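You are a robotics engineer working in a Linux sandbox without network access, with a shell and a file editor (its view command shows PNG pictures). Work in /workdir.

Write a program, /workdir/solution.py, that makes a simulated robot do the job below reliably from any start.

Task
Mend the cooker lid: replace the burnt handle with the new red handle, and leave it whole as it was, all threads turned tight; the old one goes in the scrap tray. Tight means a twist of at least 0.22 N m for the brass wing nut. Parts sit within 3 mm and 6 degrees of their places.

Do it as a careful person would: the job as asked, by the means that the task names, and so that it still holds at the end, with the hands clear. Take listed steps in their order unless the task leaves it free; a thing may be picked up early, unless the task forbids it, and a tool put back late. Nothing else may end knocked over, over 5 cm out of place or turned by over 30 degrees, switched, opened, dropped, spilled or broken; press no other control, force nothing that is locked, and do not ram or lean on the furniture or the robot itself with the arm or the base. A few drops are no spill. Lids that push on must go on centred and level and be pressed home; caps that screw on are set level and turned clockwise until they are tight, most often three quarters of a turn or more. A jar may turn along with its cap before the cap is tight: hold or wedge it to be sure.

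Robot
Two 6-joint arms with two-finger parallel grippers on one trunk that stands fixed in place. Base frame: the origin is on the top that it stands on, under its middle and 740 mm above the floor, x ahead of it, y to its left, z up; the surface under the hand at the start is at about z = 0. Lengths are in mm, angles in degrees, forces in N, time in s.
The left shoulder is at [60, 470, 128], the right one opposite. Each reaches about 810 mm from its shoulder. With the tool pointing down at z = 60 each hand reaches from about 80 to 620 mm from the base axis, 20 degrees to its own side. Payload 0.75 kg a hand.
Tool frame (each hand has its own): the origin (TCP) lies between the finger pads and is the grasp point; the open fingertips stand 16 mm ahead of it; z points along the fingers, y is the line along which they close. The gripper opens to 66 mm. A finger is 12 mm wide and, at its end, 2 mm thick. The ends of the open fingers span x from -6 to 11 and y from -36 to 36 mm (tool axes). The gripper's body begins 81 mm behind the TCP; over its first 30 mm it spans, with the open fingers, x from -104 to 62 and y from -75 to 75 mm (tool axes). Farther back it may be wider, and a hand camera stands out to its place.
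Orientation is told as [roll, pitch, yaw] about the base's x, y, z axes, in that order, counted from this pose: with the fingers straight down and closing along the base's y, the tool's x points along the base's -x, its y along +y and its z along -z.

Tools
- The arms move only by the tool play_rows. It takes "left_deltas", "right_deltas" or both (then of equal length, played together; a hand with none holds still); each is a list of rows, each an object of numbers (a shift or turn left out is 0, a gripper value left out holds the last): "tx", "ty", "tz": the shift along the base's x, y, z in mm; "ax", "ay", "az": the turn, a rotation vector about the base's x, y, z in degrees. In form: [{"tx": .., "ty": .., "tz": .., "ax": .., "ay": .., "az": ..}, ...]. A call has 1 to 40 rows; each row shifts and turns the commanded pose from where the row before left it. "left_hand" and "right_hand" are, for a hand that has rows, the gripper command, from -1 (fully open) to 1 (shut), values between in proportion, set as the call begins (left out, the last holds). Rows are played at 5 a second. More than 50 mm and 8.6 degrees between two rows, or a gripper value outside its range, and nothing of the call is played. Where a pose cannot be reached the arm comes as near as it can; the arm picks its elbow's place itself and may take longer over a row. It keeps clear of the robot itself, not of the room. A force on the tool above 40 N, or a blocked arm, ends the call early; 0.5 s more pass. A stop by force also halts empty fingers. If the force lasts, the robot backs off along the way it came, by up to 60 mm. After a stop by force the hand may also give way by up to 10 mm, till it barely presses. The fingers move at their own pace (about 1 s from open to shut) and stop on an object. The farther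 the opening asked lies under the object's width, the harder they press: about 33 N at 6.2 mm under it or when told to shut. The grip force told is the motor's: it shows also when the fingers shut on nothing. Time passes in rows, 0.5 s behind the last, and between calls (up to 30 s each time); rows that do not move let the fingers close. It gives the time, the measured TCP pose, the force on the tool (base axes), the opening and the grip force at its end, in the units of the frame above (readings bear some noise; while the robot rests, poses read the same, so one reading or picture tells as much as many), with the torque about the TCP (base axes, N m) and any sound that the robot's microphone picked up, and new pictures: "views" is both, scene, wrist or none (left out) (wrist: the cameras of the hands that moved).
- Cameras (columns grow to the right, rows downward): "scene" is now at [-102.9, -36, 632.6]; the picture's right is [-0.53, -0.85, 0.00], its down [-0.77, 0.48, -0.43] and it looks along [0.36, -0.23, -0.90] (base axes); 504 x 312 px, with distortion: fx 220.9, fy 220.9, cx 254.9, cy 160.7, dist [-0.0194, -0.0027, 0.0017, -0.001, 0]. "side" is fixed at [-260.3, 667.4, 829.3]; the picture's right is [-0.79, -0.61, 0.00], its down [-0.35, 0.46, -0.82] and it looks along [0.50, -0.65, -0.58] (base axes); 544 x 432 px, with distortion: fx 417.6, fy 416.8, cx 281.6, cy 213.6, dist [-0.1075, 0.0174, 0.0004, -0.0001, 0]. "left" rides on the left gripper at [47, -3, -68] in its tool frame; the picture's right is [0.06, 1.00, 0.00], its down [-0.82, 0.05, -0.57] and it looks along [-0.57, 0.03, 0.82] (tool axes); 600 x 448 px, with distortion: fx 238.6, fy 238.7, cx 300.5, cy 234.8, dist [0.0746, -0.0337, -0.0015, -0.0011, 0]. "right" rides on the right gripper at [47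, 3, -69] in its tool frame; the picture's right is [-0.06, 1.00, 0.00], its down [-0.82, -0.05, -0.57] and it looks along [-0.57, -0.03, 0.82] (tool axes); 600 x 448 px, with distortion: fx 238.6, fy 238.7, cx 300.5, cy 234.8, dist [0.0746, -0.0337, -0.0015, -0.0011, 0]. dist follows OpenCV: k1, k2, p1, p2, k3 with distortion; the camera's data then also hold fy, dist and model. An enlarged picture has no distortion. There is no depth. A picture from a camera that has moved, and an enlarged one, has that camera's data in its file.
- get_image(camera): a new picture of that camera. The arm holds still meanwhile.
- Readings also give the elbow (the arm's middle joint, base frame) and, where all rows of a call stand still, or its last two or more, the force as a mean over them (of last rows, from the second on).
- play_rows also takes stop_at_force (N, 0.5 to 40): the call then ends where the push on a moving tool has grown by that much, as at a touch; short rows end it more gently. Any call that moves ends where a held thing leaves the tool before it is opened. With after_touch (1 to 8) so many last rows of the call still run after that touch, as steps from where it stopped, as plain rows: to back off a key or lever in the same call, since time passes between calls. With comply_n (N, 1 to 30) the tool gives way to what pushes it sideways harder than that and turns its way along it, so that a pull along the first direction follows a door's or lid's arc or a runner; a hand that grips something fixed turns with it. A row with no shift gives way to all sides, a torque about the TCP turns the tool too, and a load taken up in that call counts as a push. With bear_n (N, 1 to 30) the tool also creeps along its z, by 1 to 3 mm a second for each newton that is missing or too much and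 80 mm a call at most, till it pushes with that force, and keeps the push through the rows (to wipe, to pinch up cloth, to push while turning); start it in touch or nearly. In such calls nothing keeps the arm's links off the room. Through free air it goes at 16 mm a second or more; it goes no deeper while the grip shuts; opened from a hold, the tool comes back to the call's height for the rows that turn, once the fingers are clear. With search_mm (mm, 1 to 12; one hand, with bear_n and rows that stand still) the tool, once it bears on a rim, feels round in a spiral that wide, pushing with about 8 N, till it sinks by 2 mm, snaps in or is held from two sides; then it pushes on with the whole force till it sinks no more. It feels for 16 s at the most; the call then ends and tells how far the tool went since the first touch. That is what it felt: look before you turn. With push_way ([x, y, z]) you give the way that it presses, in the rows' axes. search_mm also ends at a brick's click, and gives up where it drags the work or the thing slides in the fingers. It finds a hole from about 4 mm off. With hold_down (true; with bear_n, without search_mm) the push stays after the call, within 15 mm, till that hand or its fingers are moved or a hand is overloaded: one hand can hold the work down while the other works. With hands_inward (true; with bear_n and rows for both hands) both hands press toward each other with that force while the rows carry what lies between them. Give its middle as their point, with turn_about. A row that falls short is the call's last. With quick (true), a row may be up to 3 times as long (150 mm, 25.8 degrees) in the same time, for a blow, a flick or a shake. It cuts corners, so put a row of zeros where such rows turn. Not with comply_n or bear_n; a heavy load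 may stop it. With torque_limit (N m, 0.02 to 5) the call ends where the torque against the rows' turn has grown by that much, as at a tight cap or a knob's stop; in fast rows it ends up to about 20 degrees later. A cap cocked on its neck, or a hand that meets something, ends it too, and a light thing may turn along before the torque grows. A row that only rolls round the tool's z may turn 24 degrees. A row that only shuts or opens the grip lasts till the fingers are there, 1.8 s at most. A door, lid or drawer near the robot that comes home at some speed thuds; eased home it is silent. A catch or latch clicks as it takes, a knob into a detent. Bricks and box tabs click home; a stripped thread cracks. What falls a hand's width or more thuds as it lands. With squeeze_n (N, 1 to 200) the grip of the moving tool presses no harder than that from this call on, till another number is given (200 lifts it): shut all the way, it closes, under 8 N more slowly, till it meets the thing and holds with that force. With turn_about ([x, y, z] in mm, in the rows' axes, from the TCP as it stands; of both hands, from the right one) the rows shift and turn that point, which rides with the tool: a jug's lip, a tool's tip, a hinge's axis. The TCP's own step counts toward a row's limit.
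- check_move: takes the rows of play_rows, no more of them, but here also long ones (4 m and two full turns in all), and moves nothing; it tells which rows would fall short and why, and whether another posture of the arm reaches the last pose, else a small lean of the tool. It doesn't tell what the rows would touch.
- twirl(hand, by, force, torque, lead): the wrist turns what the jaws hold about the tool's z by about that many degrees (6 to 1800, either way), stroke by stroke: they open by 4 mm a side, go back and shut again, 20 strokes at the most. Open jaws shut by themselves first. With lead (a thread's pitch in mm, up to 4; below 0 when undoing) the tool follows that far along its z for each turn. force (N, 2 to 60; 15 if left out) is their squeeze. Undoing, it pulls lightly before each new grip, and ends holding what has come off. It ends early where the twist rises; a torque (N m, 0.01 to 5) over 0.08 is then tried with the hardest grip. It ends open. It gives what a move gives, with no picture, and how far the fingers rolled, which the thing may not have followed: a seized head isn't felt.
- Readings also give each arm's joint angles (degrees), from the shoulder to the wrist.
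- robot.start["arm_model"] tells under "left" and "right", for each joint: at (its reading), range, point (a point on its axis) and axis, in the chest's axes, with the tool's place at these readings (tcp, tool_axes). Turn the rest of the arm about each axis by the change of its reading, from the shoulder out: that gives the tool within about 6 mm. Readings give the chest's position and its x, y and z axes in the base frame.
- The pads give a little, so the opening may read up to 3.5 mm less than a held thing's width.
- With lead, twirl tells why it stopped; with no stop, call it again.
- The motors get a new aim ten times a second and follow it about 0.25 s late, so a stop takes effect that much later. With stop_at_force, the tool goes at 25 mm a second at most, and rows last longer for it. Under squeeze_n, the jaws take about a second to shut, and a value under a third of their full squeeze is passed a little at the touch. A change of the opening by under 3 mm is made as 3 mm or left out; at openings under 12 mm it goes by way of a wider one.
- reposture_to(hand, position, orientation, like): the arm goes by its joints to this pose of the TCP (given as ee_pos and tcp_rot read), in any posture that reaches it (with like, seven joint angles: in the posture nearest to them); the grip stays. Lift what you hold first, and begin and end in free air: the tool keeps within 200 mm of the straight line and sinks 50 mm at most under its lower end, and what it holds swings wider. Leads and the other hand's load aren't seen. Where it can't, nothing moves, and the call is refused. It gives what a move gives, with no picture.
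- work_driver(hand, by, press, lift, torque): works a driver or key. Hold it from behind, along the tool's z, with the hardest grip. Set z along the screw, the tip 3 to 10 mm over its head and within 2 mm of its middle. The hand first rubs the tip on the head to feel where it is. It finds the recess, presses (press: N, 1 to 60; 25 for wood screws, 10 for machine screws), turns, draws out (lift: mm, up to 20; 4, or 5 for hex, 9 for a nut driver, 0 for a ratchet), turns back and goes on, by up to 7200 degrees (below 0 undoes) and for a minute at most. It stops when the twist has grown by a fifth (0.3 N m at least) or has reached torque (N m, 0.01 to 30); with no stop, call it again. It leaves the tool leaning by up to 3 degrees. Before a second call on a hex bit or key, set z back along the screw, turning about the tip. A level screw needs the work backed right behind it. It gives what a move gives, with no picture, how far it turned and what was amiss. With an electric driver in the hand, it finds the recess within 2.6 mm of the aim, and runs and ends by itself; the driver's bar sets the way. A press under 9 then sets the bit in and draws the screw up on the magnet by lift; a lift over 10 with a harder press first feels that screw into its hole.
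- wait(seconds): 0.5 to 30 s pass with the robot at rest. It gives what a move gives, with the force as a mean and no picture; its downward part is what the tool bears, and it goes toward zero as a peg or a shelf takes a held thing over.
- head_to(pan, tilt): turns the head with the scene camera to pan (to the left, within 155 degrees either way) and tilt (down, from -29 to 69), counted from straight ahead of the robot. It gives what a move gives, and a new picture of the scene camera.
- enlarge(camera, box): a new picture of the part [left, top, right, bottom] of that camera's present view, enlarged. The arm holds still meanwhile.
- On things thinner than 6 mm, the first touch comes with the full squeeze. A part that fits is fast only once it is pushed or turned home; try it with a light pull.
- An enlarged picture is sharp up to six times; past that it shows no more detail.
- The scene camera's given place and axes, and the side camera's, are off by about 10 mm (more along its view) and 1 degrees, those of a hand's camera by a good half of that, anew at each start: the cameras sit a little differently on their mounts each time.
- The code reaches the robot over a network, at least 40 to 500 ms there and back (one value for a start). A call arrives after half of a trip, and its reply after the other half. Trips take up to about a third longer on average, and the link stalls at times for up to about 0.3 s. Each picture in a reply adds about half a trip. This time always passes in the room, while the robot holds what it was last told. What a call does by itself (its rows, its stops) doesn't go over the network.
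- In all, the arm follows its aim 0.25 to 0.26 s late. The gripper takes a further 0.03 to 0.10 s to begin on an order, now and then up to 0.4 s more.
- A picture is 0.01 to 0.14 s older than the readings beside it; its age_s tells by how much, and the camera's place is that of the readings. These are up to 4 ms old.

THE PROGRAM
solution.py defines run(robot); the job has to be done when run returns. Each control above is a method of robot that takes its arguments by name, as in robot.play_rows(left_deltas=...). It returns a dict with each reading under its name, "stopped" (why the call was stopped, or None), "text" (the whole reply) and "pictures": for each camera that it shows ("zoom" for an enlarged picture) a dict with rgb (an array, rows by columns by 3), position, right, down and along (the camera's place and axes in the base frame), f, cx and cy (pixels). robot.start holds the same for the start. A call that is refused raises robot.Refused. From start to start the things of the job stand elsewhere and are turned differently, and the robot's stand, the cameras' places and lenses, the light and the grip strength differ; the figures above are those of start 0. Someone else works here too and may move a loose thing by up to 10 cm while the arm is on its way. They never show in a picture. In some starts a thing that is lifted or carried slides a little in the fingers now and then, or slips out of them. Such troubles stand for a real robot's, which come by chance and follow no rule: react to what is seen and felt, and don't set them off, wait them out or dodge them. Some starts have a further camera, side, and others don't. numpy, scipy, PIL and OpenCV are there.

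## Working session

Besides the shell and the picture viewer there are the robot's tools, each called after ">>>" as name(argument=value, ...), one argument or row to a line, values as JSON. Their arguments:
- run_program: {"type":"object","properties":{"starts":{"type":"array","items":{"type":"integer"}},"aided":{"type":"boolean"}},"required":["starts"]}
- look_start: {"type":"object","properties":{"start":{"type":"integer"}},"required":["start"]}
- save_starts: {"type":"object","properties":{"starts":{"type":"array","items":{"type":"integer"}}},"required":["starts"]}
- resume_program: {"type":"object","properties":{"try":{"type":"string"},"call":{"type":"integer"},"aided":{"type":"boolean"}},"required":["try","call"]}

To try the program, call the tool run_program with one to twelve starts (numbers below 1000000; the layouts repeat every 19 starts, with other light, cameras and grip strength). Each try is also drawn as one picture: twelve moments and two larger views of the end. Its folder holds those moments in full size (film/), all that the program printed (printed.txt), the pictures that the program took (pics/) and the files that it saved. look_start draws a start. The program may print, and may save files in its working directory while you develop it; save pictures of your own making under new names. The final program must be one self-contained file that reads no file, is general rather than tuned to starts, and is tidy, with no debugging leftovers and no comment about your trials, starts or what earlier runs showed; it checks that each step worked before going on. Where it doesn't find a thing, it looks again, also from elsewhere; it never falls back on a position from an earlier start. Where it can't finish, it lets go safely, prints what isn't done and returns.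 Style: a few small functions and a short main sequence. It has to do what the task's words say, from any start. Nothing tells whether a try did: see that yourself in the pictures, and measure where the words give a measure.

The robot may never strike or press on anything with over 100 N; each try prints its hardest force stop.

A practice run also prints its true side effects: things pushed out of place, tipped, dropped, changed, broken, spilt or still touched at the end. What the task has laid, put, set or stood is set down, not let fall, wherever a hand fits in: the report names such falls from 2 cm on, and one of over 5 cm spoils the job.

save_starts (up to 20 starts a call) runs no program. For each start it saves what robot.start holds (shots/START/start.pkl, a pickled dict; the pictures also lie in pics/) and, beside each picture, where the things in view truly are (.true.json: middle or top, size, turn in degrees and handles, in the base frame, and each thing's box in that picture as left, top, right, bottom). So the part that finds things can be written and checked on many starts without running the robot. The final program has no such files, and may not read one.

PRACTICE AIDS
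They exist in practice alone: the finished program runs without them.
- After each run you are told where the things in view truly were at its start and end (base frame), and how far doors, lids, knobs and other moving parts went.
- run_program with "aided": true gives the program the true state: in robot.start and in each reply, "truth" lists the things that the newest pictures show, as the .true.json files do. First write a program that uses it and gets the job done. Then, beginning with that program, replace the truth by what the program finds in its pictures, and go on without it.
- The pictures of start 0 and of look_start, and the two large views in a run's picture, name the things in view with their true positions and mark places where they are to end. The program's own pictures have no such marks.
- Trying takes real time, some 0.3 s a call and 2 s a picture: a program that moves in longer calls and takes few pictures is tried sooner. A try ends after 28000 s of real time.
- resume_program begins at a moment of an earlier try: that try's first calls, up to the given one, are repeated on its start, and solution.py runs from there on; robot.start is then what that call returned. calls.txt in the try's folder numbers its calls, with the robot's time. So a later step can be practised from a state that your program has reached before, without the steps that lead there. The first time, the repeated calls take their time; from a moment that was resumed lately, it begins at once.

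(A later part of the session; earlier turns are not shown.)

```bash
cd /workdir; cat src/c_shapes.py src/d_arm.py
```

```text
# ---------------------------------------------------------------- the parts
# The lid's frame stands on the table under the inner stud, with x toward the outer stud.
# A handle's frame is at the foot of its end hole, a nut's at the foot of its bore (x along the wings).


def prism(half_outline, low, high):
    return Solid([(x, side * y, z) for x, y in half_outline for side in (-1, 1) for z in (low, high)])


def cylinder(x, y, radius, low, high, sides=16):
    angles = np.arange(sides) * 2 * np.pi / sides
    return Solid([(x + radius * np.cos(a), y + radius * np.sin(a), z) for a in angles for z in (low, high)])


def wing(side):
    outline = [(5.5, 2), (12.8, 4.9), (17.7, 12.4), (16.85, 19.55), (11, 19.55), (5.5, 8.5)]
    return Solid([(side * x, y, z) for x, z in outline for y in (-1.8, 1.8)])


def finger(side, whole):
    corners = [(x, y, 16) for x in (-1.6, 8.4) for y in (0, 1.5)]
    if whole:
        corners += [(x, y, -44) for x in (-23.2, 20.2) for y in (5.9, 28.6)]
        corners += [(x, y, -65) for x in (-31, 20) for y in (8, 60)]
    else:
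        corners += [(x, y, -14) for x in (-12.4, 14.3) for y in (2.95, 15.1)]
    return Solid([(x, side * y, z) for x, y, z in corners])


RED, BRASS, BLUE, GREY, DARK = (1, -1, 0), (0, 1, -1), (0, -1, 1), (-1, 0, 1), (-0.3, -0.5, -0.2)
STUDS, SEAT_Z, STUD_TOP, BOARD_TOP, TRAY_FLOOR = (0.0, 60.0), 50.0, 74.0, 14.1, 4.0
NUT_SEAT_Z, NUT_FREE_Z = 66.0, 72.2

BOARD = Feature([prism([(-174.1, 117.1), (84.2, 117.1)], -0.7, BOARD_TOP)], RED, 0.15, 10)
BUTTON = Feature([cylinder(-80, -50.1, 7.9, 39.7, 41.1)], RED, 0.3, 3)
SCREWS = [Feature([cylinder(x, y, 3.8, BOARD_TOP, 16.4, 12)], GREY, 0.2, 2) for x in (-163.8, 74) for y in (-107, 107)]
STUD = Feature([Solid(np.vstack([cylinder(0, 0, 3, 66, 73).corners, cylinder(0, 0, 2, 66, STUD_TOP).corners]))],
               (-1, 1, 0), 0.25, 0.7, floor=69)
NUT = Feature([cylinder(0, 0, 6.85, 0, 8.7, 24), wing(-1), wing(1)], BRASS, 0.25, 1.5)
BAR = [prism([(-17.9, 14.9), (77, 14.9)], 0, 16), prism([(76, 12.2), (150, 15.7), (171.5, 12.7)], 0.5, 14)]
NEW_BAR, OLD_BAR = Feature(BAR, RED, 0.3, 4), Feature(BAR, (0, 0, -1), 0.25, 4)
HOLES = Feature([cylinder(x, 0, 3.85, 15.99, 16, 12) for x in STUDS], (-1, 0, 0), 0.3, 1.5)
TRAY = Feature([prism([(-120, 45), (-115, 50), (115, 50), (120, 45)], 1, 30)], BLUE, 0.2, 8)
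FINGERS = {side: finger(side, True) for side in (-1, 1)}
FINGER_ENDS = {side: Feature([finger(side, False)], DARK, 0.25, 1) for side in (-1, 1)}


# How far a thing may be from where it is expected: along x, y, z in mm, then about them in degrees.
LYING, FIXED, FREE = (8, 8, 0.01, 0.01, 0.01, 6), (0.01,) * 6, (3, 3, 2, 4, 4, 5)
ON_STUD = (0.01, 0.01, 1, 0.01, 0.01, 20)


class Part:
    """A thing of the job: its outlines, the spot and span for a close look, and where it was last seen."""

    slack, turns = (3, 0.5, 2, 2, 8, 2), (0,)

    def __init__(self, name, features, focus, span):
        self.name, self.features, self.focus, self.span = name, features, focus, span
        self.pose = self.held = None


class Nut(Part):
    """A wing nut with its stud; `height` is how high the turns counted have taken it, or None off the stud."""

    slack, turns = (1.5, 0.3, 1.5, 1, 4, 6), (0, 22, -22, 45, -45, 68, -68, 90)

    def __init__(self, name, stud):
        super().__init__(name, [NUT], NUT.middle, 55)
        self.stud, self.height, self.pose = stud, NUT_SEAT_Z, raised(stud, NUT_SEAT_Z)

# ---------------------------------------------------------------- the arms

DOWN, TCP = frame(turn=(0, 180, 0)), np.eye(4)
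TRAVEL_Z = 135.0
CLOSE, NEAR, FAR = (4, 3, 2, 1, 0.7), (9, 7, 4, 2, 1, 0.7), (18, 14, 10, 7, 4, 2, 1)


class Trouble(Exception):
    """A step that could not be done."""


class Arm:
    """One arm. It makes up for its joints' friction and learns from its camera where its hand truly is.

    Goals are true poses, of the tool or of the frame `held` that rides with it.
    """

    JOINTS = [0, 1, 3, 4, 5, 6]

    def __init__(self, robot, side):
        self.robot, self.side = robot, side
        model, chest = robot.start["arm_model"][side], np.array(robot.start["chest position"])
        self.points = np.array(model["point"])[self.JOINTS] + chest
        self.axes = np.array(model["axis"])[self.JOINTS]
        self.axes /= np.linalg.norm(self.axes, axis=1)[:, None]
        self.zero, self.limits = np.array(model["at"])[self.JOINTS], np.array(model["range"])[self.JOINTS]
        self.tool = frame(chest + model["tcp"])
        self.tool[:3, :3] = Rotation.from_matrix(np.transpose(model["tool_axes"])).as_matrix()
        self.clockwise = -np.sign(self.axes[5, 2])
        self.note(robot.start)
        self.view = Picture(robot.start["pictures"][side])
        self.eye = self.mount = inverse(self.forward(self.angles)[0]) @ self.view.pose
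        self.errors, self.spread = np.zeros(9), np.diag([2.0] * 6 + [10.0] * 3) ** 2
        self.aim, self.way, self.anchored = self.angles.copy(), 0, False
        self.load, self.landmarks = None, []

    def forward(self, angles, held=TCP):
        """The pose at these joint angles, and how it changes with each of them."""
        pose, lines = np.eye(4), []
        for point, axis, angle in zip(self.points, self.axes, angles - self.zero):
            lines.append((apply(pose, point), pose[:3, :3] @ axis))
            turn = frame(turn=axis * angle)
            turn[:3, 3] = point - turn[:3, :3] @ point
            pose = pose @ turn
        pose = pose @ self.tool @ held
        points, axes = np.swapaxes(lines, 0, 1)
        return pose, np.c_[np.radians(np.cross(axes, pose[:3, 3] - points)), axes].T

    def solve(self, goal, angles, held=TCP, free=1.0, weights=np.ones(6)):
        """The joint angles, near these, at which the free joints come nearest to a pose."""
        for _ in range(40):
            pose, slopes = self.forward(angles, held)
            slopes = slopes * free * weights[:, None]
            step = np.linalg.solve(slopes.T @ slopes + 0.01 * np.eye(6), slopes.T @ (gap(pose, goal) * weights))
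            angles = angles + step * min(1, 20 / max(abs(step).max(), 1e-9))
            if abs(step).max() < 0.002:
                break
        return angles

    def note(self, reply):
        self.reply, side = reply, self.side
        read = frame(reply[f"{side}_ee_pos"])
        read[:3, :3] = Rotation.from_euler("xyz", reply[f"{side}_tcp_rot"], degrees=True).as_matrix()
        self.angles = self.solve(read @ DOWN, np.array(reply[f"{side}_joint angles"])[self.JOINTS])
        self.width, self.roll = reply[f"{side}_gripper_width"], self.angles[5] * self.clockwise
        self.push, self.twist = reply[f"{side}_wrist_force"][2], reply[f"{side}_torque"][2]

    def pose(self, held=TCP, errors=None):
        errors = self.errors if errors is None else errors
        return frame(errors[6:]) @ self.forward(self.angles + errors[:6], held)[0]

    def angles_for(self, goal, held=TCP):
        """The joint angles for a goal, with the elbow up and the last joint within half a turn."""
        goal, away = frame(-self.errors[6:]) @ goal, (goal @ inverse(held))[:3, 3] - self.points[0]
        angles = np.array([np.degrees(np.arctan2(away[1], away[0])) * self.axes[0, 2], 0, 90, 0, 90, 0])
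        angles[5] = -self.clockwise * gap(self.forward(angles, held)[0], goal)[5]
        angles = self.solve(goal, angles, held) - self.errors[:6]
        angles[5] = wrap(angles[5])
        return angles

    def roll_for(self, goal, held=TCP):
        """The last joint's angle at a goal, clockwise from above."""
        return self.angles_for(goal, held)[5] * self.clockwise

    def reach(self, pose):
        return size((pose[:3, 3] - self.points[0])[:2])

    def lead(self, angles, way):
        """How far the aims must lie from the joints to move each this way (-1 or 1) or to hold it (0)."""
        far = (self.reach(self.forward(angles)[0]) - 450) / 100
        sag = np.array([0, -1.25 - 0.32 * far, -0.55, 0, 0.15, 0])
        return sag + way * np.array([0.13, 1.08 + 0.2 * far, 0.3, 0.04, 0.12, 0.2])

    def play(self, aims, **options):
        """Send rows that take the commanded pose through these joint aims."""
        poses = [self.forward(aim)[0] for aim in [self.aim] + list(aims)]
        rows = []
        for step in map(gap, poses, poses[1:]):
            roll = size(step[:5]) < 0.01
            count = int(max(size(step[:3]) / 48, size(step[3:]) / (23.5 if roll else 8.4))) + 1
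            rows += [dict(zip(("tx", "ty", "tz", "ax", "ay", "az"), (step / count).tolist()))] * count
        self.aim = aims[-1]
        for first in range(0, len(rows), 40):
            self.note(self.robot.play_rows(**{f"{self.side}_deltas": rows[first:first + 40]}, **options))
            if self.reply["stopped"]:
                debug("stopped", self.reply["stopped"])  #D
                self.aim, self.way, self.anchored = self.angles + self.lead(self.angles, 0), 0, False
                break

    def anchor(self, aim):
        """Go to a joint aim outright: only this tells where the commanded pose is after a stop."""
        pose = self.forward(aim)[0] @ DOWN
        turn = Rotation.from_matrix(pose[:3, :3]).as_euler("xyz", degrees=True)
        self.note(self.robot.reposture_to(hand=self.side, position=pose[:3, 3].tolist(), orientation=turn.tolist(),
                                          like=np.insert(aim, 2, 0).tolist()))
        self.aim, self.way, self.anchored = aim, 0, True

    def drive(self, angles, pace=30.0, rest=1, **options):
        """Take the joints straight to these angles, at about `pace` mm a row, making up for the last shortfall."""
        step = angles - self.angles
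        shortfall = np.clip(self.aim - self.angles - self.lead(self.angles, self.way), -0.4, 0.4)
        self.way = np.sign(step) * (abs(step) > 0.03)
        count = int(size(abs(self.forward(angles)[1][:3] * step).sum(1)) / 1.4 / pace + abs(step[5]) / 8.2) + 1
        path = list(np.linspace(self.angles, angles, count + 1)[1:]) + [angles] * rest
        self.play([point + self.lead(point, self.way) + shortfall for point in path], **options)
        self.spread[:6, :6] += np.diag(0.015 * np.minimum(abs(step), 30)) ** 2

    def move(self, goal, held=TCP, **options):
        self.drive(self.angles_for(goal, held), **options)

    def ease(self, goal, held, rise):
        """A step of a few mm by the wrist and, if it is to rise or sink, the shoulder; the tool leans a little."""
        angles = self.solve(frame(-self.errors[6:]) @ goal, self.angles + self.errors[:6], held,
                            np.array([0, rise, 0, 1, 1, 1]), np.array([1, 1, rise, 0.1, 0.1, 3]))
        self.drive(angles - self.errors[:6])

    def arc(self, depth):
        """The joint step that takes the hand down a few mm, or up, by the shoulder alone."""
        return np.eye(6)[1] * -depth / self.forward(self.angles)[1][2, 1]

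    def above(self, goal, height):
        """The pose from which the shoulder alone lowers the hand onto a goal."""
        return nudged(goal, self.forward(self.angles)[1] @ self.arc(-height) * [1, 1, 1, 0, 0, 0])

    def sink(self, depth):
        """Go down along the shoulder's arc; returns how far the hand went."""
        before = self.pose()[2, 3]
        self.drive(self.angles + self.arc(depth), pace=2)
        return before - self.pose()[2, 3]

    def touch_down(self, most):
        """Sink until something bears the hand, or by this much."""
        for _ in range(int(most)):
            went = self.sink(2)
            most -= went
            debug("sank", went, self.push)  #D
            if most < 1 or (went < 1.2 and self.push > 4):
                break

    def settle(self, goal, held=TCP, sideways=0.6, upright=1.2):
        for _ in range(8):
            miss = gap(self.pose(held), goal)
            if self.push > 12:
                raise Trouble(f"something is in the way of the {self.side} hand")
            if size(miss[:2]) > 5 or abs(miss[2]) > 12 or size(miss[3:5]) > 2:
                self.move(goal, held)
            elif size(miss[:2]) > sideways or abs(miss[2]) > upright or abs(miss[5]) > max(sideways, 0.7):
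                self.ease(goal, held, abs(miss[2]) > upright)
            else:
                break
        debug("settled", _, gap(self.pose(held), goal))  #D

    def spin(self, angle, pace=23.0, **options):
        """Turn the last joint alone, clockwise from above."""
        step = np.array([0, 0, 0, 0, 0, angle * self.clockwise])
        self.play(np.linspace(self.aim, self.aim + step, int(abs(angle) / pace) + 2)[1:], **options)

    def grip(self, width):
        """Open to a width, or shut on 0; the joints are relieved meanwhile."""
        self.drive(self.angles, rest=1 if width else 4, **{f"{self.side}_hand": 1 - width / 33})

    def rise(self):
        """Go straight up to the height for travel."""
        if self.pose()[2, 3] < TRAVEL_Z - 10:
            self.drive(self.solve(raised(self.forward(self.angles)[0], TRAVEL_Z - self.pose()[2, 3]), self.angles))
        if not self.anchored:
            self.anchor(self.angles + self.lead(self.angles, 0))

    def travel(self, goal, held=TCP):
        """Go up, across and down to a goal."""
        self.rise()
        self.move(raised(goal, max(0.0, TRAVEL_Z - (goal @ inverse(held))[2, 3])), held)
        self.move(goal, held)

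    def park(self):
        """Go out of the way, to the arm's own side."""
        self.rise()
        spot = frame((300, np.sign(self.points[0, 1]) * 520, 230)) @ DOWN
        self.anchor(self.solve(spot, np.array([0.0, 0, 90, 0, 90, 0])))

    def shoot(self, point=None, span=60.0):
        """A picture from the hand's camera, placed truly: its whole view, or a span in mm round a point."""
        if point is None:
            self.note(self.robot.wait(seconds=0.5))
            picture = self.view = Picture(self.robot.get_image(camera=self.side)["pictures"][self.side])
        else:
            box = self.view.box(apply(inverse(self.pose(self.eye)), point), span)
            picture = Picture(self.robot.enlarge(camera=self.side, box=box)["pictures"]["zoom"])
        picture.pose = self.pose(self.eye)
        return picture

    def fingers(self):
        return [(FINGERS[side], inverse(self.eye) @ place(y=side * self.width / 2)) for side in (-1, 1)]

    def calibrate(self):
        """Find the camera's place on the hand from the fingers' outlines at two openings."""
        shots = []
        for width in (24, 66):
            self.grip(width)
            self.note(self.robot.wait(seconds=0.6))
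            shots.append((self.shoot(apply(self.pose(), (3, 0, 4)), 100), self.width))

        def views(step):
            back = inverse(nudged(self.mount, step))
            return [(picture, FINGER_ENDS[side], back @ place(y=side * width / 2), ())
                    for picture, width in shots for side in (-1, 1)]

        spread = np.diag([8.0] * 3 + [0.6] * 3) ** 2
        fits = [fit([0, 0, back, 0, 0, 0], spread, views, (8, 8, 5, 3, 1.5, 0.8, 0.5)) for back in (0, -12, 12)]
        step, _, hits = max(fits, key=lambda result: result[2][:, 0].sum())
        debug("calibrated", self.side, step, hits.tolist())  #D
        self.eye = nudged(self.mount, step)
        return share(hits) > 0.5

    def look(self, pictures, things, loose=(), reaches=CLOSE, shift=(0, 0)):
        """Fit the arm's errors, and the numbers of a loose thing with the given spreads, to pictures.

        things(numbers) lists (feature, pose in the room). Returns all numbers, their covariance
        and the hits for each of those features, then for each landmark.
        """
        hiding = self.fingers()
        if self.load:
            hiding += [(solid, inverse(self.eye) @ self.load.held) for solid in self.load.features[0].solids]

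        def views(numbers):
            back = inverse(self.pose(self.eye, numbers[:9]))
            return [(picture, feature, back @ pose, hiding)
                    for feature, pose in things(numbers[9:]) + self.landmarks for picture in pictures]

        spread = np.diag(np.r_[[0.15] * 6, [0.7] * 3, loose]) ** 2
        spread[:9, :9] += self.spread
        guess = np.r_[self.errors + np.r_[np.zeros(6), shift, 0], np.zeros(len(loose))]
        numbers, spread, hits = fit(guess, spread, views, reaches)
        return numbers, spread, hits.reshape(-1, len(pictures), 2).sum(1)

    def believe(self, numbers, spread):
        self.errors, self.spread = numbers[:9], spread[:9, :9]
```

```bash
cd /workdir; cat src/e_find.py src/g_job.py
```

```text
# ---------------------------------------------------------------- finding things

HEAD_VIEWS = ((-10, 60), (-35, 55), (15, 55), (-10, 45))


def guesses(picture, feature, base, near, radius):
    """Poses at height `base` whose footprint is filled with the feature's colour, best first."""
    middle, half = feature.middle, feature.half
    cell = np.clip(half[1] / 5, 1.5, 4.0)
    ticks = np.arange(-radius - half[0] - 30, radius + half[0] + 30, cell)
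    xs, ys = np.meshgrid(near[0] + ticks, near[1] + ticks)
    seen = apply(inverse(picture.pose), np.c_[xs.ravel(), ys.ravel(), np.full(xs.size, base + middle[2])])
    pixels = picture.pixels(seen).astype(np.float32).reshape(*xs.shape, 2)
    shown = picture.shows(pixels) & (seen[:, 2] > 20).reshape(xs.shape)
    if not shown.any():
        return []
    colour = cv2.remap((np.log(picture.rgb + 10) @ feature.mix).astype(np.float32), pixels, None, cv2.INTER_LINEAR)
    filled = np.where(shown, np.clip(((colour - np.median(colour[shown])) / feature.contrast - 1) / 3, 0, 1), 0.4)
    offsets = np.arange(-int((size(half) + 20) / cell), int((size(half) + 20) / cell) + 1) * cell
    offsets = np.stack(np.meshgrid(offsets, offsets), -1)
    yaws, scores = np.arange(0, 180, 5), []
    for yaw in yaws:
        outside = (abs(offsets @ place(yaw=yaw)[:2, :2]) - half[:2]).max(-1)
        inner, outer = (outside > -20) & (outside <= 0), (outside > 3) & (outside < 18)
        scores.append(cv2.filter2D(filled, -1, inner / inner.sum() - outer / outer.sum()))
    best, found = np.max(scores, 0) * (np.hypot(xs - near[0], ys - near[1]) < radius), []
    while len(found) < 3 and best.max() > 0.25:
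        at = np.unravel_index(best.argmax(), best.shape)
        found.append(place(xs[at], ys[at], base, yaws[np.argmax([score[at] for score in scores])]) @ place(-middle[0]))
        best[np.hypot(xs - xs[at], ys - ys[at]) < 1.5 * half[0]] = 0
    return found


def confirm(picture, features, guess, hiding=()):
    """How well a lying thing fits the picture near a guess, whichever way round, and its pose."""
    back, pivot, results = inverse(picture.pose), frame(features[0].middle), []
    for yaw in range(0, 360, 90):
        start = guess @ pivot @ place(yaw=yaw)

        def views(step):
            return [(picture, feature, back @ nudged(start, step) @ inverse(pivot), hiding) for feature in features]

        step, _, hits = fit(np.zeros(6), np.diag([8.0, 8.0, 5.0, 1.5, 1.5, 6.0]) ** 2, views, (12, 8, 4, 2, 1))
        pose = nudged(start, step) @ inverse(pivot)
        results.append((np.mean([share(row) for row in hits]), place(*pose[:2, 3], guess[2, 3], yaw_of(pose))))
    return max(results, key=lambda result: result[0])


def survey(robot, part):
    """Find a part on the table with the head's camera, turning the head if need be."""
    for pan, tilt in HEAD_VIEWS:
        view = Picture(robot.head_to(pan=pan, tilt=tilt)["pictures"]["scene"])
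        for guess in guesses(view, part.features[0], 0.0, (250, -80), 400):
            box = view.box(apply(inverse(view.pose) @ guess, part.features[0].middle), 360 + 160 * (part.name == "lid"))
            merit, pose = confirm(Picture(robot.enlarge(camera="scene", box=box)["pictures"]["zoom"]), part.features, guess)
            debug("survey", part.name, merit, pose[:3, 3], yaw_of(pose))  #D
            if merit > 0.65:
                part.pose = pose
                return
    raise Trouble(f"the {part.name} is not to be seen")


def overlook(arm, point, height, short):
    """Hold the hand over a point, short of it by so much or more, and pointing at it."""
    bearing = np.degrees(np.arctan2(*(point - arm.points[0])[1::-1]))
    short = max(short, arm.reach(frame(point)) - 450)
    lean = -np.degrees(np.arctan2(short, height))
    arm.travel(place(*point, bearing) @ frame((-short, 0, height), (0, lean, 0)) @ DOWN)


def lock_on(arm, lid):
    """Point a hand at the lid and teach it where the lid is."""
    arm.landmarks = [(feature, lid.pose) for feature in lid.features + SCREWS]
    for height, short in ((200, 0), (160, 40), (240, 80)):
        overlook(arm, apply(lid.pose, BOARD.middle), height, short)
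        pictures = [arm.shoot()]
        for shift in sorted(product((0, -22, 22, -44, 44), repeat=2), key=size):
            numbers, spread, hits = arm.look(pictures, lambda _: [], reaches=FAR, shift=shift)
            debug("lock on", shift, hits.tolist(), numbers)  #D
            if share(hits) > 0.65:
                return arm.believe(numbers, spread)
    raise Trouble(f"the {arm.side} hand's camera does not find the lid")


def locate(arm, part):
    """Find a part on the table with the hand's camera, near the place where it was last seen."""
    middle = apply(part.pose, part.features[0].middle)
    for height, short in ((190, 0), (240, 50)):
        overlook(arm, middle, height, short)
        view = arm.shoot()
        for guess in guesses(view, part.features[0], 0.0, middle, 160):
            merit, pose = confirm(view, part.features, guess, arm.fingers())
            debug("locate", part.name, merit, pose[:3, 3], yaw_of(pose))  #D
            if merit > 0.55:
                part.pose = pose
                return
    raise Trouble(f"the {arm.side} hand's camera does not find the {part.name}")


def bearings(arm, *spots):
    """Refresh where the hand is from the landmarks, with a close look at these spots."""
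    pictures = [arm.shoot()] + [arm.shoot(spot, 40) for spot in spots]
    before = arm.pose()  #D
    numbers, spread, hits = arm.look(pictures, lambda _: [])
    if share(hits) > 0.5:
        arm.believe(numbers, spread)
    debug("bearings: hand moved", gap(before, arm.pose()), hits.tolist())  #D


def best_of(attempt, choices):
    """The first result with a good merit (its first item), or else the best."""
    results = []
    for choice in choices:
        results.append(attempt(choice))
        if results[-1][0] > 0.72:
            break
    return max(results, key=lambda result: result[0])


def sight(arm, part, spreads, reaches=CLOSE):
    """Measure a part where it should be, and the hand's own place with it."""
    pictures = [arm.shoot(), arm.shoot(apply(part.pose, part.focus), part.span)]

    def attempt(yaw):
        guess = part.pose @ place(yaw=yaw)
        numbers, spread, hits = arm.look(
            pictures, lambda step: [(feature, nudged(guess, step)) for feature in part.features], spreads, reaches)
        debug("sight", part.name, yaw, "hand moved", gap(arm.pose(), arm.pose(errors=numbers[:9]))[:3], "thing", numbers[9:], hits.tolist())  #D
        return share(hits[:len(part.features)]), nudged(guess, numbers[9:]), (numbers, spread)

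    merit, pose, errors = best_of(attempt, part.turns)
    if merit < 0.55:
        raise Trouble(f"the {part.name} is not where it should be")
    part.pose = pose
    arm.believe(*errors)


def in_hand(arm):
    """Measure how the hand holds its load."""
    part = arm.load
    pictures = [arm.shoot(), arm.shoot(apply(arm.pose(part.held), part.focus), part.span)]

    def attempt(yaw):
        def held(step):
            return nudged(TCP, step) @ part.held @ place(yaw=yaw)

        def views(step):
            return [(picture, feature, inverse(arm.eye) @ held(step), arm.fingers())
                    for picture in pictures for feature in part.features]

        step, _, hits = fit(np.zeros(6), np.diag(part.slack) ** 2, views, NEAR)
        debug("in hand", part.name, yaw, arm.width, step, hits.tolist())  #D
        return share(hits), held(step)

    merit, held = best_of(attempt, part.turns[:3])
    if merit < 0.5 or arm.width < 8:
        raise Trouble(f"the {part.name} is not in the hand as it should be")
    part.held = held


# ---------------------------------------------------------------- the job


class Job:
    def __init__(self, robot):
        self.robot, self.arms = robot, {side: Arm(robot, side) for side in ("right", "left")}
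        self.active, self.nuts = None, []
        self.lid = Part("lid", [BOARD, BUTTON], BOARD.middle, 400)
        self.tray = Part("scrap tray", [TRAY], TRAY.middle, 300)
        self.old = Part("burnt handle", [OLD_BAR], (50, 0, 8), 180)
        self.new = Part("red handle", [NEW_BAR, HOLES], (30, 0, 16), 110)

    def arm_for(self, pose):
        """The arm nearer to a pose, ready for work, with the other out of its way."""
        return self.use(min(self.arms.values(), key=lambda arm: arm.reach(pose)))

    def use(self, arm):
        if self.active not in (None, arm):
            self.active.park()
        if self.active is not arm:
            arm.park()
        self.active = arm
        if not arm.landmarks:
            arm.calibrate()
            lock_on(arm, self.lid)
        return arm

    def look_around(self):
        for arm in self.arms.values():
            arm.park()
        for part in (self.lid, self.tray, self.new):
            survey(self.robot, part)
        self.old.pose = raised(self.lid.pose, SEAT_Z)
        self.nuts = [Nut(f"{name} wing nut", self.lid.pose @ place(stud)) for name, stud in zip(("inner", "outer"), STUDS)]

    def take_off(self, index):
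        nut = self.nuts[index]
        arm = self.arm_for(nut.stud)
        unscrew(arm, nut)
        set_down(arm, corner_for(arm, self.lid.pose, [self.nuts[1 - index].pose]))

    def scrap(self):
        arm = self.use(self.arms["right"])
        locate(arm, self.tray)
        sight(arm, self.tray, LYING)
        bed = bed_in(arm, self.tray)
        pick_handle(arm, self.old, bed, FIXED)
        set_down(arm, bed)

    def fetch(self):
        arm, seat = self.use(self.arms["right"]), raised(self.lid.pose, SEAT_Z)
        locate(arm, self.new)
        pick_handle(arm, self.new, seat, LYING)
        swing_round(arm, seat)
        seat_handle(arm, seat)

    def put_on(self, index):
        nut = self.nuts[index]
        arm = self.arm_for(nut.stud)
        for shift in sorted(product((0, -1.5, 1.5), repeat=2), key=size):
            if not arm.load:
                pick_nut(arm, nut)
            if start_thread(arm, nut, shift):
                break
            slid = gap(inverse(PICK_GRIP), nut.held)
            if size(slid[:2]) > 3 or size(slid[3:5]) > 4:
                set_down(arm, corner_for(arm, self.lid.pose, [self.nuts[1 - index].pose]))
        else:
            raise Trouble(f"the thread does not take the {nut.name}")
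        wind_back(arm, nut, 1)
        screw_down(arm, nut)
```

```bash
cd /workdir; cat src/f_task.py
```

```text
# ---------------------------------------------------------------- gripping and setting down

OPENING = 46.0


def approach(arm, part, grip, spreads, opening=OPENING):
    """Bring the open fingers round a part, looking at it on the way."""
    arm.travel(raised(part.pose @ grip, 32))
    arm.grip(opening)
    sight(arm, part, spreads, NEAR)
    arm.settle(raised(part.pose @ grip, 32), sideways=1.5, upright=6)
    arm.move(raised(part.pose @ grip, 2), pace=10)


def grasp(arm, part, grip, spreads, upright=1.8):
    """Look at a part between the open fingers, centre on it and shut them."""
    sight(arm, part, spreads)
    arm.settle(part.pose @ grip, sideways=0.8, upright=upright)
    arm.grip(0)
    debug("gripped", part.name, part.pose[2, 3], "width", arm.width, gap(part.pose @ grip, arm.pose()))  #D
    if arm.width < 8:
        raise Trouble(f"the fingers miss the {part.name}")
    arm.load, part.held = part, inverse(arm.pose()) @ part.pose


def lift(arm, height):
    arm.move(raised(arm.pose(), height), pace=4)
    in_hand(arm)


def release(arm, opening):
    arm.load.pose = arm.pose(arm.load.held)
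    arm.grip(opening)
    arm.load = None


def set_down(arm, spot):
    """Take the load to a spot, lower it until it stands and let go."""
    part = arm.load
    arm.travel(raised(spot, 30), part.held)
    in_hand(arm)
    bearings(arm)
    arm.move(raised(spot, 8), part.held, pace=10)
    arm.touch_down(22)
    release(arm, arm.width + 12)
    sight(arm, part, FREE)
    debug("set down", part.name, part.pose[:3, 3], yaw_of(part.pose), tilt_of(part.pose))  #D
    arm.move(raised(arm.pose(), 50), pace=15)


# ---------------------------------------------------------------- the wing nuts
# The fingers take a nut by its hub, with the wings between them.

PICK_GRIP, TURN_GRIP = place(0.8, 0, 17.3) @ DOWN, place(0.8, 0, 18.8) @ DOWN
TIGHT = 0.46  # N m as read at the wrist, whose own friction takes up to 0.1 of it


def facing(arm, pose, roll):
    """A nut's pose, the way round that puts the last joint nearest to an angle."""
    return min((pose, pose @ place(yaw=180)), key=lambda way: abs(arm.roll_for(way @ TURN_GRIP) - roll))


def reach_for(arm, nut, way):
    """Bring the open fingers round a nut on its stud, for strokes clockwise (1) or the other way (-1)."""
    for _ in range(2):
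        nut.pose = facing(arm, nut.pose, -70 * way)
        arm.travel(raised(nut.pose @ TURN_GRIP, 32))
        sight(arm, nut, ON_STUD, NEAR)
    approach(arm, nut, TURN_GRIP, ON_STUD)


def take_hold(arm, nut):
    """Grip a nut on its stud, and count the angle by which it lagged in the last stroke."""
    expected = nut.pose
    grasp(arm, nut, TURN_GRIP, ON_STUD)
    nut.height += gap(expected, nut.pose)[5] / 360


def stroke(arm, nut, roll, **options):
    """Turn the held nut until the last joint is at an angle."""
    before = arm.roll
    arm.spin(roll - before, **options)
    nut.height -= (arm.roll - before) / 360
    nut.pose = nut.pose @ place(z=(before - arm.roll) / 360, yaw=before - arm.roll)
    debug("stroke", before, arm.roll, "height", nut.height, "twist", arm.twist, "width", arm.width)  #D


def wind_back(arm, nut, way):
    """Let go of a nut and turn the hand back for the next stroke."""
    arm.grip(OPENING)
    arm.load, nut.pose = None, facing(arm, nut.pose, -70 * way)
    arm.spin(arm.roll_for(nut.pose @ TURN_GRIP) - arm.roll)


def comes_up(arm):
    """Pull lightly at the held nut: does it follow?"""
    risen = 0.0
    for _ in range(3):
        risen -= arm.sink(-4)
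        debug("pulled", risen, arm.push)  #D
        if risen > 3:
            break
    return risen > 3


def unscrew(arm, nut):
    """Turn a nut off its stud, half a turn at a time, and lift it."""
    reach_for(arm, nut, -1)
    for _ in range(20):
        take_hold(arm, nut)
        last = nut.height + (arm.roll + 50) / 360 > NUT_FREE_Z - 0.1
        stroke(arm, nut, -160 if last else -50)
        if last and comes_up(arm):
            nut.height = None
            return lift(arm, 20)
        wind_back(arm, nut, -1)
    raise Trouble(f"the {nut.name} does not come off")


def corner_for(arm, lid, taken):
    """The free corner of the board that this arm reaches best, as a nut's pose."""
    spots = [lid @ place(BOARD.middle[0] + x * 115, y * 78, BOARD_TOP, -56 * x * y) for x in (-1, 1) for y in (-1, 1)]
    spot = min((spot for spot in spots if all(size(gap(spot, nut)[:3]) > 60 for nut in taken)),
               key=lambda spot: abs(arm.reach(spot) - 350))
    return facing(arm, spot, np.clip(arm.roll, -50, 50))


def pick_nut(arm, nut):
    nut.pose = facing(arm, place(*nut.pose[:2, 3], BOARD_TOP, yaw_of(nut.pose)), 0)
    approach(arm, nut, PICK_GRIP, LYING, 25)
    grasp(arm, nut, PICK_GRIP, LYING, 0.6)
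    lift(arm, 20)


def start_thread(arm, nut, shift):
    """Set the held nut on its stud and give it a first long turn; returns whether the thread holds it."""
    top = nut.stud @ place(*shift, NUT_FREE_Z)
    top = top @ place(yaw=arm.roll_for(top @ PICK_GRIP) + 160)
    arm.travel(raised(top, 24) @ place(0, 5), nut.held)
    in_hand(arm)
    held = nudged(inverse(PICK_GRIP), gap(inverse(PICK_GRIP), nut.held) * [1, 1, 1, 0, 0, 0])
    debug("slid", gap(inverse(PICK_GRIP), nut.held))  #D
    arm.landmarks.append((STUD, nut.stud))
    bearings(arm, top[:3, 3])
    arm.landmarks.pop()
    arm.move(raised(top, 7), held, pace=10)
    arm.settle(arm.above(top, 5), held, sideways=0.45)
    arm.touch_down(12)
    debug("on stud", gap(top, arm.pose(held)), arm.push)  #D
    nut.height = NUT_FREE_Z
    nut.pose = nut.stud @ place(z=NUT_FREE_Z, yaw=yaw_of(inverse(nut.stud) @ arm.pose(nut.held)))
    stroke(arm, nut, 160, torque_limit=0.3)
    if comes_up(arm):
        nut.height = None
        lift(arm, 20)
    return nut.height is not None


def screw_down(arm, nut):
    """Run a started nut down its stud, half a turn at a time, until it is tight."""
    for _ in range(20):
        take_hold(arm, nut)
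        stroke(arm, nut, 50, torque_limit=0.2)
        if arm.reply["stopped"] or nut.height < NUT_SEAT_Z + 0.1:
            while arm.twist < TIGHT and arm.roll < 155:
                stroke(arm, nut, arm.roll + 4)
            if arm.twist >= TIGHT:
                break
        wind_back(arm, nut, 1)
    else:
        raise Trouble(f"the {nut.name} does not come tight")
    arm.grip(OPENING)
    arm.load = None
    sight(arm, nut, ON_STUD)
    debug("tight", nut.height, nut.pose[2, 3], yaw_of(nut.pose))  #D
    if nut.pose[2, 3] > NUT_SEAT_Z + 2:
        raise Trouble(f"the {nut.name} binds above its seat")
    arm.rise()


# ---------------------------------------------------------------- the handles

OPEN_SPACE = frame((230, -260, 190)) @ DOWN


def handle_grip(along, lean):
    """The tool's pose on a handle, leaning to its far end, with the camera looking at the holes."""
    return frame((along, 0, 2), (0, lean, 0)) @ place(-8.4, 0, 16, 180) @ DOWN


def best_grip(arm, poses):
    """The grip nearest to upright and to the middle that serves a handle at all these poses."""
    def cost(choice):
        total = abs(choice[0] - 75) / 30 + choice[1] / 10
        for pose in poses:
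            tool = pose @ handle_grip(*choice)
            elbow = arm.angles_for(raised(tool, TRAVEL_Z - tool[2, 3]))[2]
            total += max(0, 45 - elbow) / 3 + max(0, 160 - size(tool[:2, 3])) / 5
        return total

    choice = min(product(range(45, 151, 15), range(0, 26, 5)), key=cost)
    debug("grip", choice, cost(choice))  #D
    return handle_grip(*choice)


def pick_handle(arm, handle, goal, spreads):
    """Grip a handle so that it can be taken to a goal, and lift it."""
    grip = best_grip(arm, [handle.pose, goal])
    roll = arm.roll_for(handle.pose @ grip)
    skew = frame(grip[:3, 3]) @ place(yaw=roll - np.clip(roll, -166, 166)) @ frame(-grip[:3, 3])
    approach(arm, handle, skew @ grip, spreads)
    grasp(arm, handle, skew @ grip, spreads)
    handle.held = handle.held @ skew
    lift(arm, 36)


def swing_round(arm, goal):
    """Turn the load for a goal where there is room for it."""
    arm.rise()
    angles = arm.angles_for(OPEN_SPACE)
    for angles[5] in (arm.angles[5], arm.angles_for(goal, arm.load.held)[5]):
        arm.drive(angles)


def seat_handle(arm, seat):
    """Bring the holes of the held handle over the studs, feel them in and lower it to its seat."""
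    handle, middle = arm.load, place(np.mean(STUDS))
    arm.travel(raised(seat, 34), handle.held)
    for shift in sorted(product((0, -1.8, 1.8), repeat=2), key=size):
        goal = seat @ middle @ place(*shift)
        in_hand(arm)
        for height in (9, 6):
            bearings(arm)
            arm.settle(arm.above(raised(goal, 22), height), handle.held @ middle, sideways=0.5)
        arm.touch_down(gap(goal, arm.pose(handle.held @ middle))[2] - 19)
        in_hand(arm)
        holes = apply(inverse(seat) @ arm.pose(handle.held), [(stud, 0, 0) for stud in STUDS])
        debug("holes", holes.ravel())  #D
        if holes[:, 2].max() < STUD_TOP - SEAT_Z - 1.7:
            break
        arm.move(raised(goal, 30), handle.held @ middle)
    else:
        raise Trouble("the red handle does not go onto the studs")
    for height in (12, 5):
        arm.move(raised(seat @ middle, height), handle.held @ middle, pace=5)
        debug("lowered", gap(seat @ middle, arm.pose(handle.held @ middle)), arm.push)  #D
    arm.touch_down(10)
    release(arm, arm.width + 12)
    sight(arm, handle, (1, 1, 3, 2, 2, 1))
    debug("seated", gap(seat, handle.pose))  #D
    arm.move(raised(arm.pose(), 50), pace=15)


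def bed_in(arm, tray):
    """The pose for a handle in the middle of the tray, with its far end toward the arm."""
    ways = [tray.pose @ place(z=TRAY_FLOOR, yaw=yaw) @ place(-OLD_BAR.middle[0]) for yaw in (0, 180)]
    return max(ways, key=arm.reach)
```

```bash
cd /workdir; cat devlog.py; for s in 20 21 22 23 24 25 27 28 29 30 31 32; do echo "== $s"; grep "in hand" runs/031_start$s/dbg.txt | python3 -c "
import sys,re,numpy as np
for l in sys.stdin:
    m=re.search(r'\[([^\[\]]*)\]',l); v=np.array(m.group(1).split(),float)
    if np.linalg.norm(v[:3])>2.2 or np.abs(v[3:]).max()>4: print(l.strip()[:170])
"; done; tail -5 runs/031_start31/dbg.txt; tail -12 runs/031_start31/printed.txt
```

```text
import pickle, numpy as np, time
class Logged:
    def __init__(s,robot):
        s._r=robot; s.Refused=robot.Refused; s.start=robot.start; s.n=0; s.time=0; s.tag=None
        s.f=open('log.pkl','wb'); s.put('start',{},robot.start)
    def put(s,name,kw,r):
        pickle.dump(dict(n=s.n,name=name,kw=kw,tag=s.tag,r=r),s.f); s.f.flush()
    def __getattr__(s,name):
        def call(**kw):
            r=getattr(s._r,name)(**kw); s.n+=1; s.time=r.get('time',s.time); s.put(name,kw,r); return r
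        return call
== 20
== 21
== 22
#463 in hand inner wing nut 0 12.7 [ 0.17  0.   -0.31 -0.45  0.06  6.05] [[57, 57], [45, 57]]
#616 in hand outer wing nut 22 12.9 [ 0.04 -0.42  0.46  0.49 -0.22 22.22] [[48, 58], [35, 58]]
#616 in hand outer wing nut -22 12.9 [ -0.03   0.53   0.58   0.3   -0.12 -21.73] [[48, 58], [35, 58]]
== 23
#406 in hand red handle 0 29.2 [ 0.35  0.24  2.47  1.15 -0.68 -0.64] [[66, 66], [48, 48], [52, 52], [42, 48]]
== 24
== 25
== 27
== 28
#154 in hand inner wing nut 0 12.5 [-0.25 -0.09  0.6  -0.28 -0.16  8.35] [[53, 55], [28, 55]]
#402 in hand red handle 0 29.1 [ 0.39  0.05  5.54  0.25 -2.94  0.09] [[75, 76], [48, 48], [48, 48], [41, 48]]
== 29
#292 in hand outer wing nut 0 12.6 [-0.08 -0.23  0.47 -0.03 -0.74 12.11] [[56, 59], [37, 59]]
#396 in hand red handle 0 29.5 [ 0.31  0.04  2.44  0.09 -1.88  0.06] [[81, 82], [48, 48], [54, 54], [44, 48]]
== 30
== 31
#151 in hand inner wing nut 0 12.0 [ 0.86 -0.02  0.26  0.3  -0.64 21.47] [[49, 57], [37, 57]]
#301 in hand outer wing nut 0 12.7 [ 0.12 -0.4  -0.24 -1.07  0.48  4.24] [[57, 57], [41, 57]]
== 32
#152 in hand inner wing nut 0 12.5 [-0.35 -0.08  0.8   0.03 -0.36  7.44] [[55, 56], [29, 56]]
#485 in hand inner wing nut 0 12.5 [ 0.01 -0.04  0.1   0.4  -0.35 10.51] [[42, 57], [36, 57]]
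#485 in hand inner wing nut -22 12.5 [  0.01   0.05   0.05   0.62  -0.37 -11.52] [[43, 57], [35, 57]]
#626 in hand outer wing nut 0 12.2 [  0.02   0.07   0.19   0.68   0.21 -15.13] [[47, 56], [31, 56]]
#626 in hand outer wing nut 22 12.2 [ 0.22 -0.3  -0.25 -0.04  0.14  6.84] [[43, 56], [37, 56]]
#385 gripped red handle -0.0 width 29.5 [ 0.13 -0.24 -1.62 -0.37 -0.18  0.3 ]
#386 stopped stopped in row 11 (right hand): the held thing left the tool; the commanded pose is now the measured one
#389 in hand red handle 0 0.0 [ 0.06 -0.04  0.07  0.04 -0.8  -0.43] [[2, 34], [0, 28], [0, 4], [0, 28]]
#389 TROUBLE the red handle is not in the hand as it should be
#390 truth [([104.0, -186.0, 8.0], 119.0, 0), ([272.0, -96.0, 24.0], -34.0, 0), ([427.0, -95.0, 24.0], 34.0, 0), ([450.0, -318.0, 12.0], -85.0, 0)]
trouble the red handle is not in the hand as it should be call 389
```

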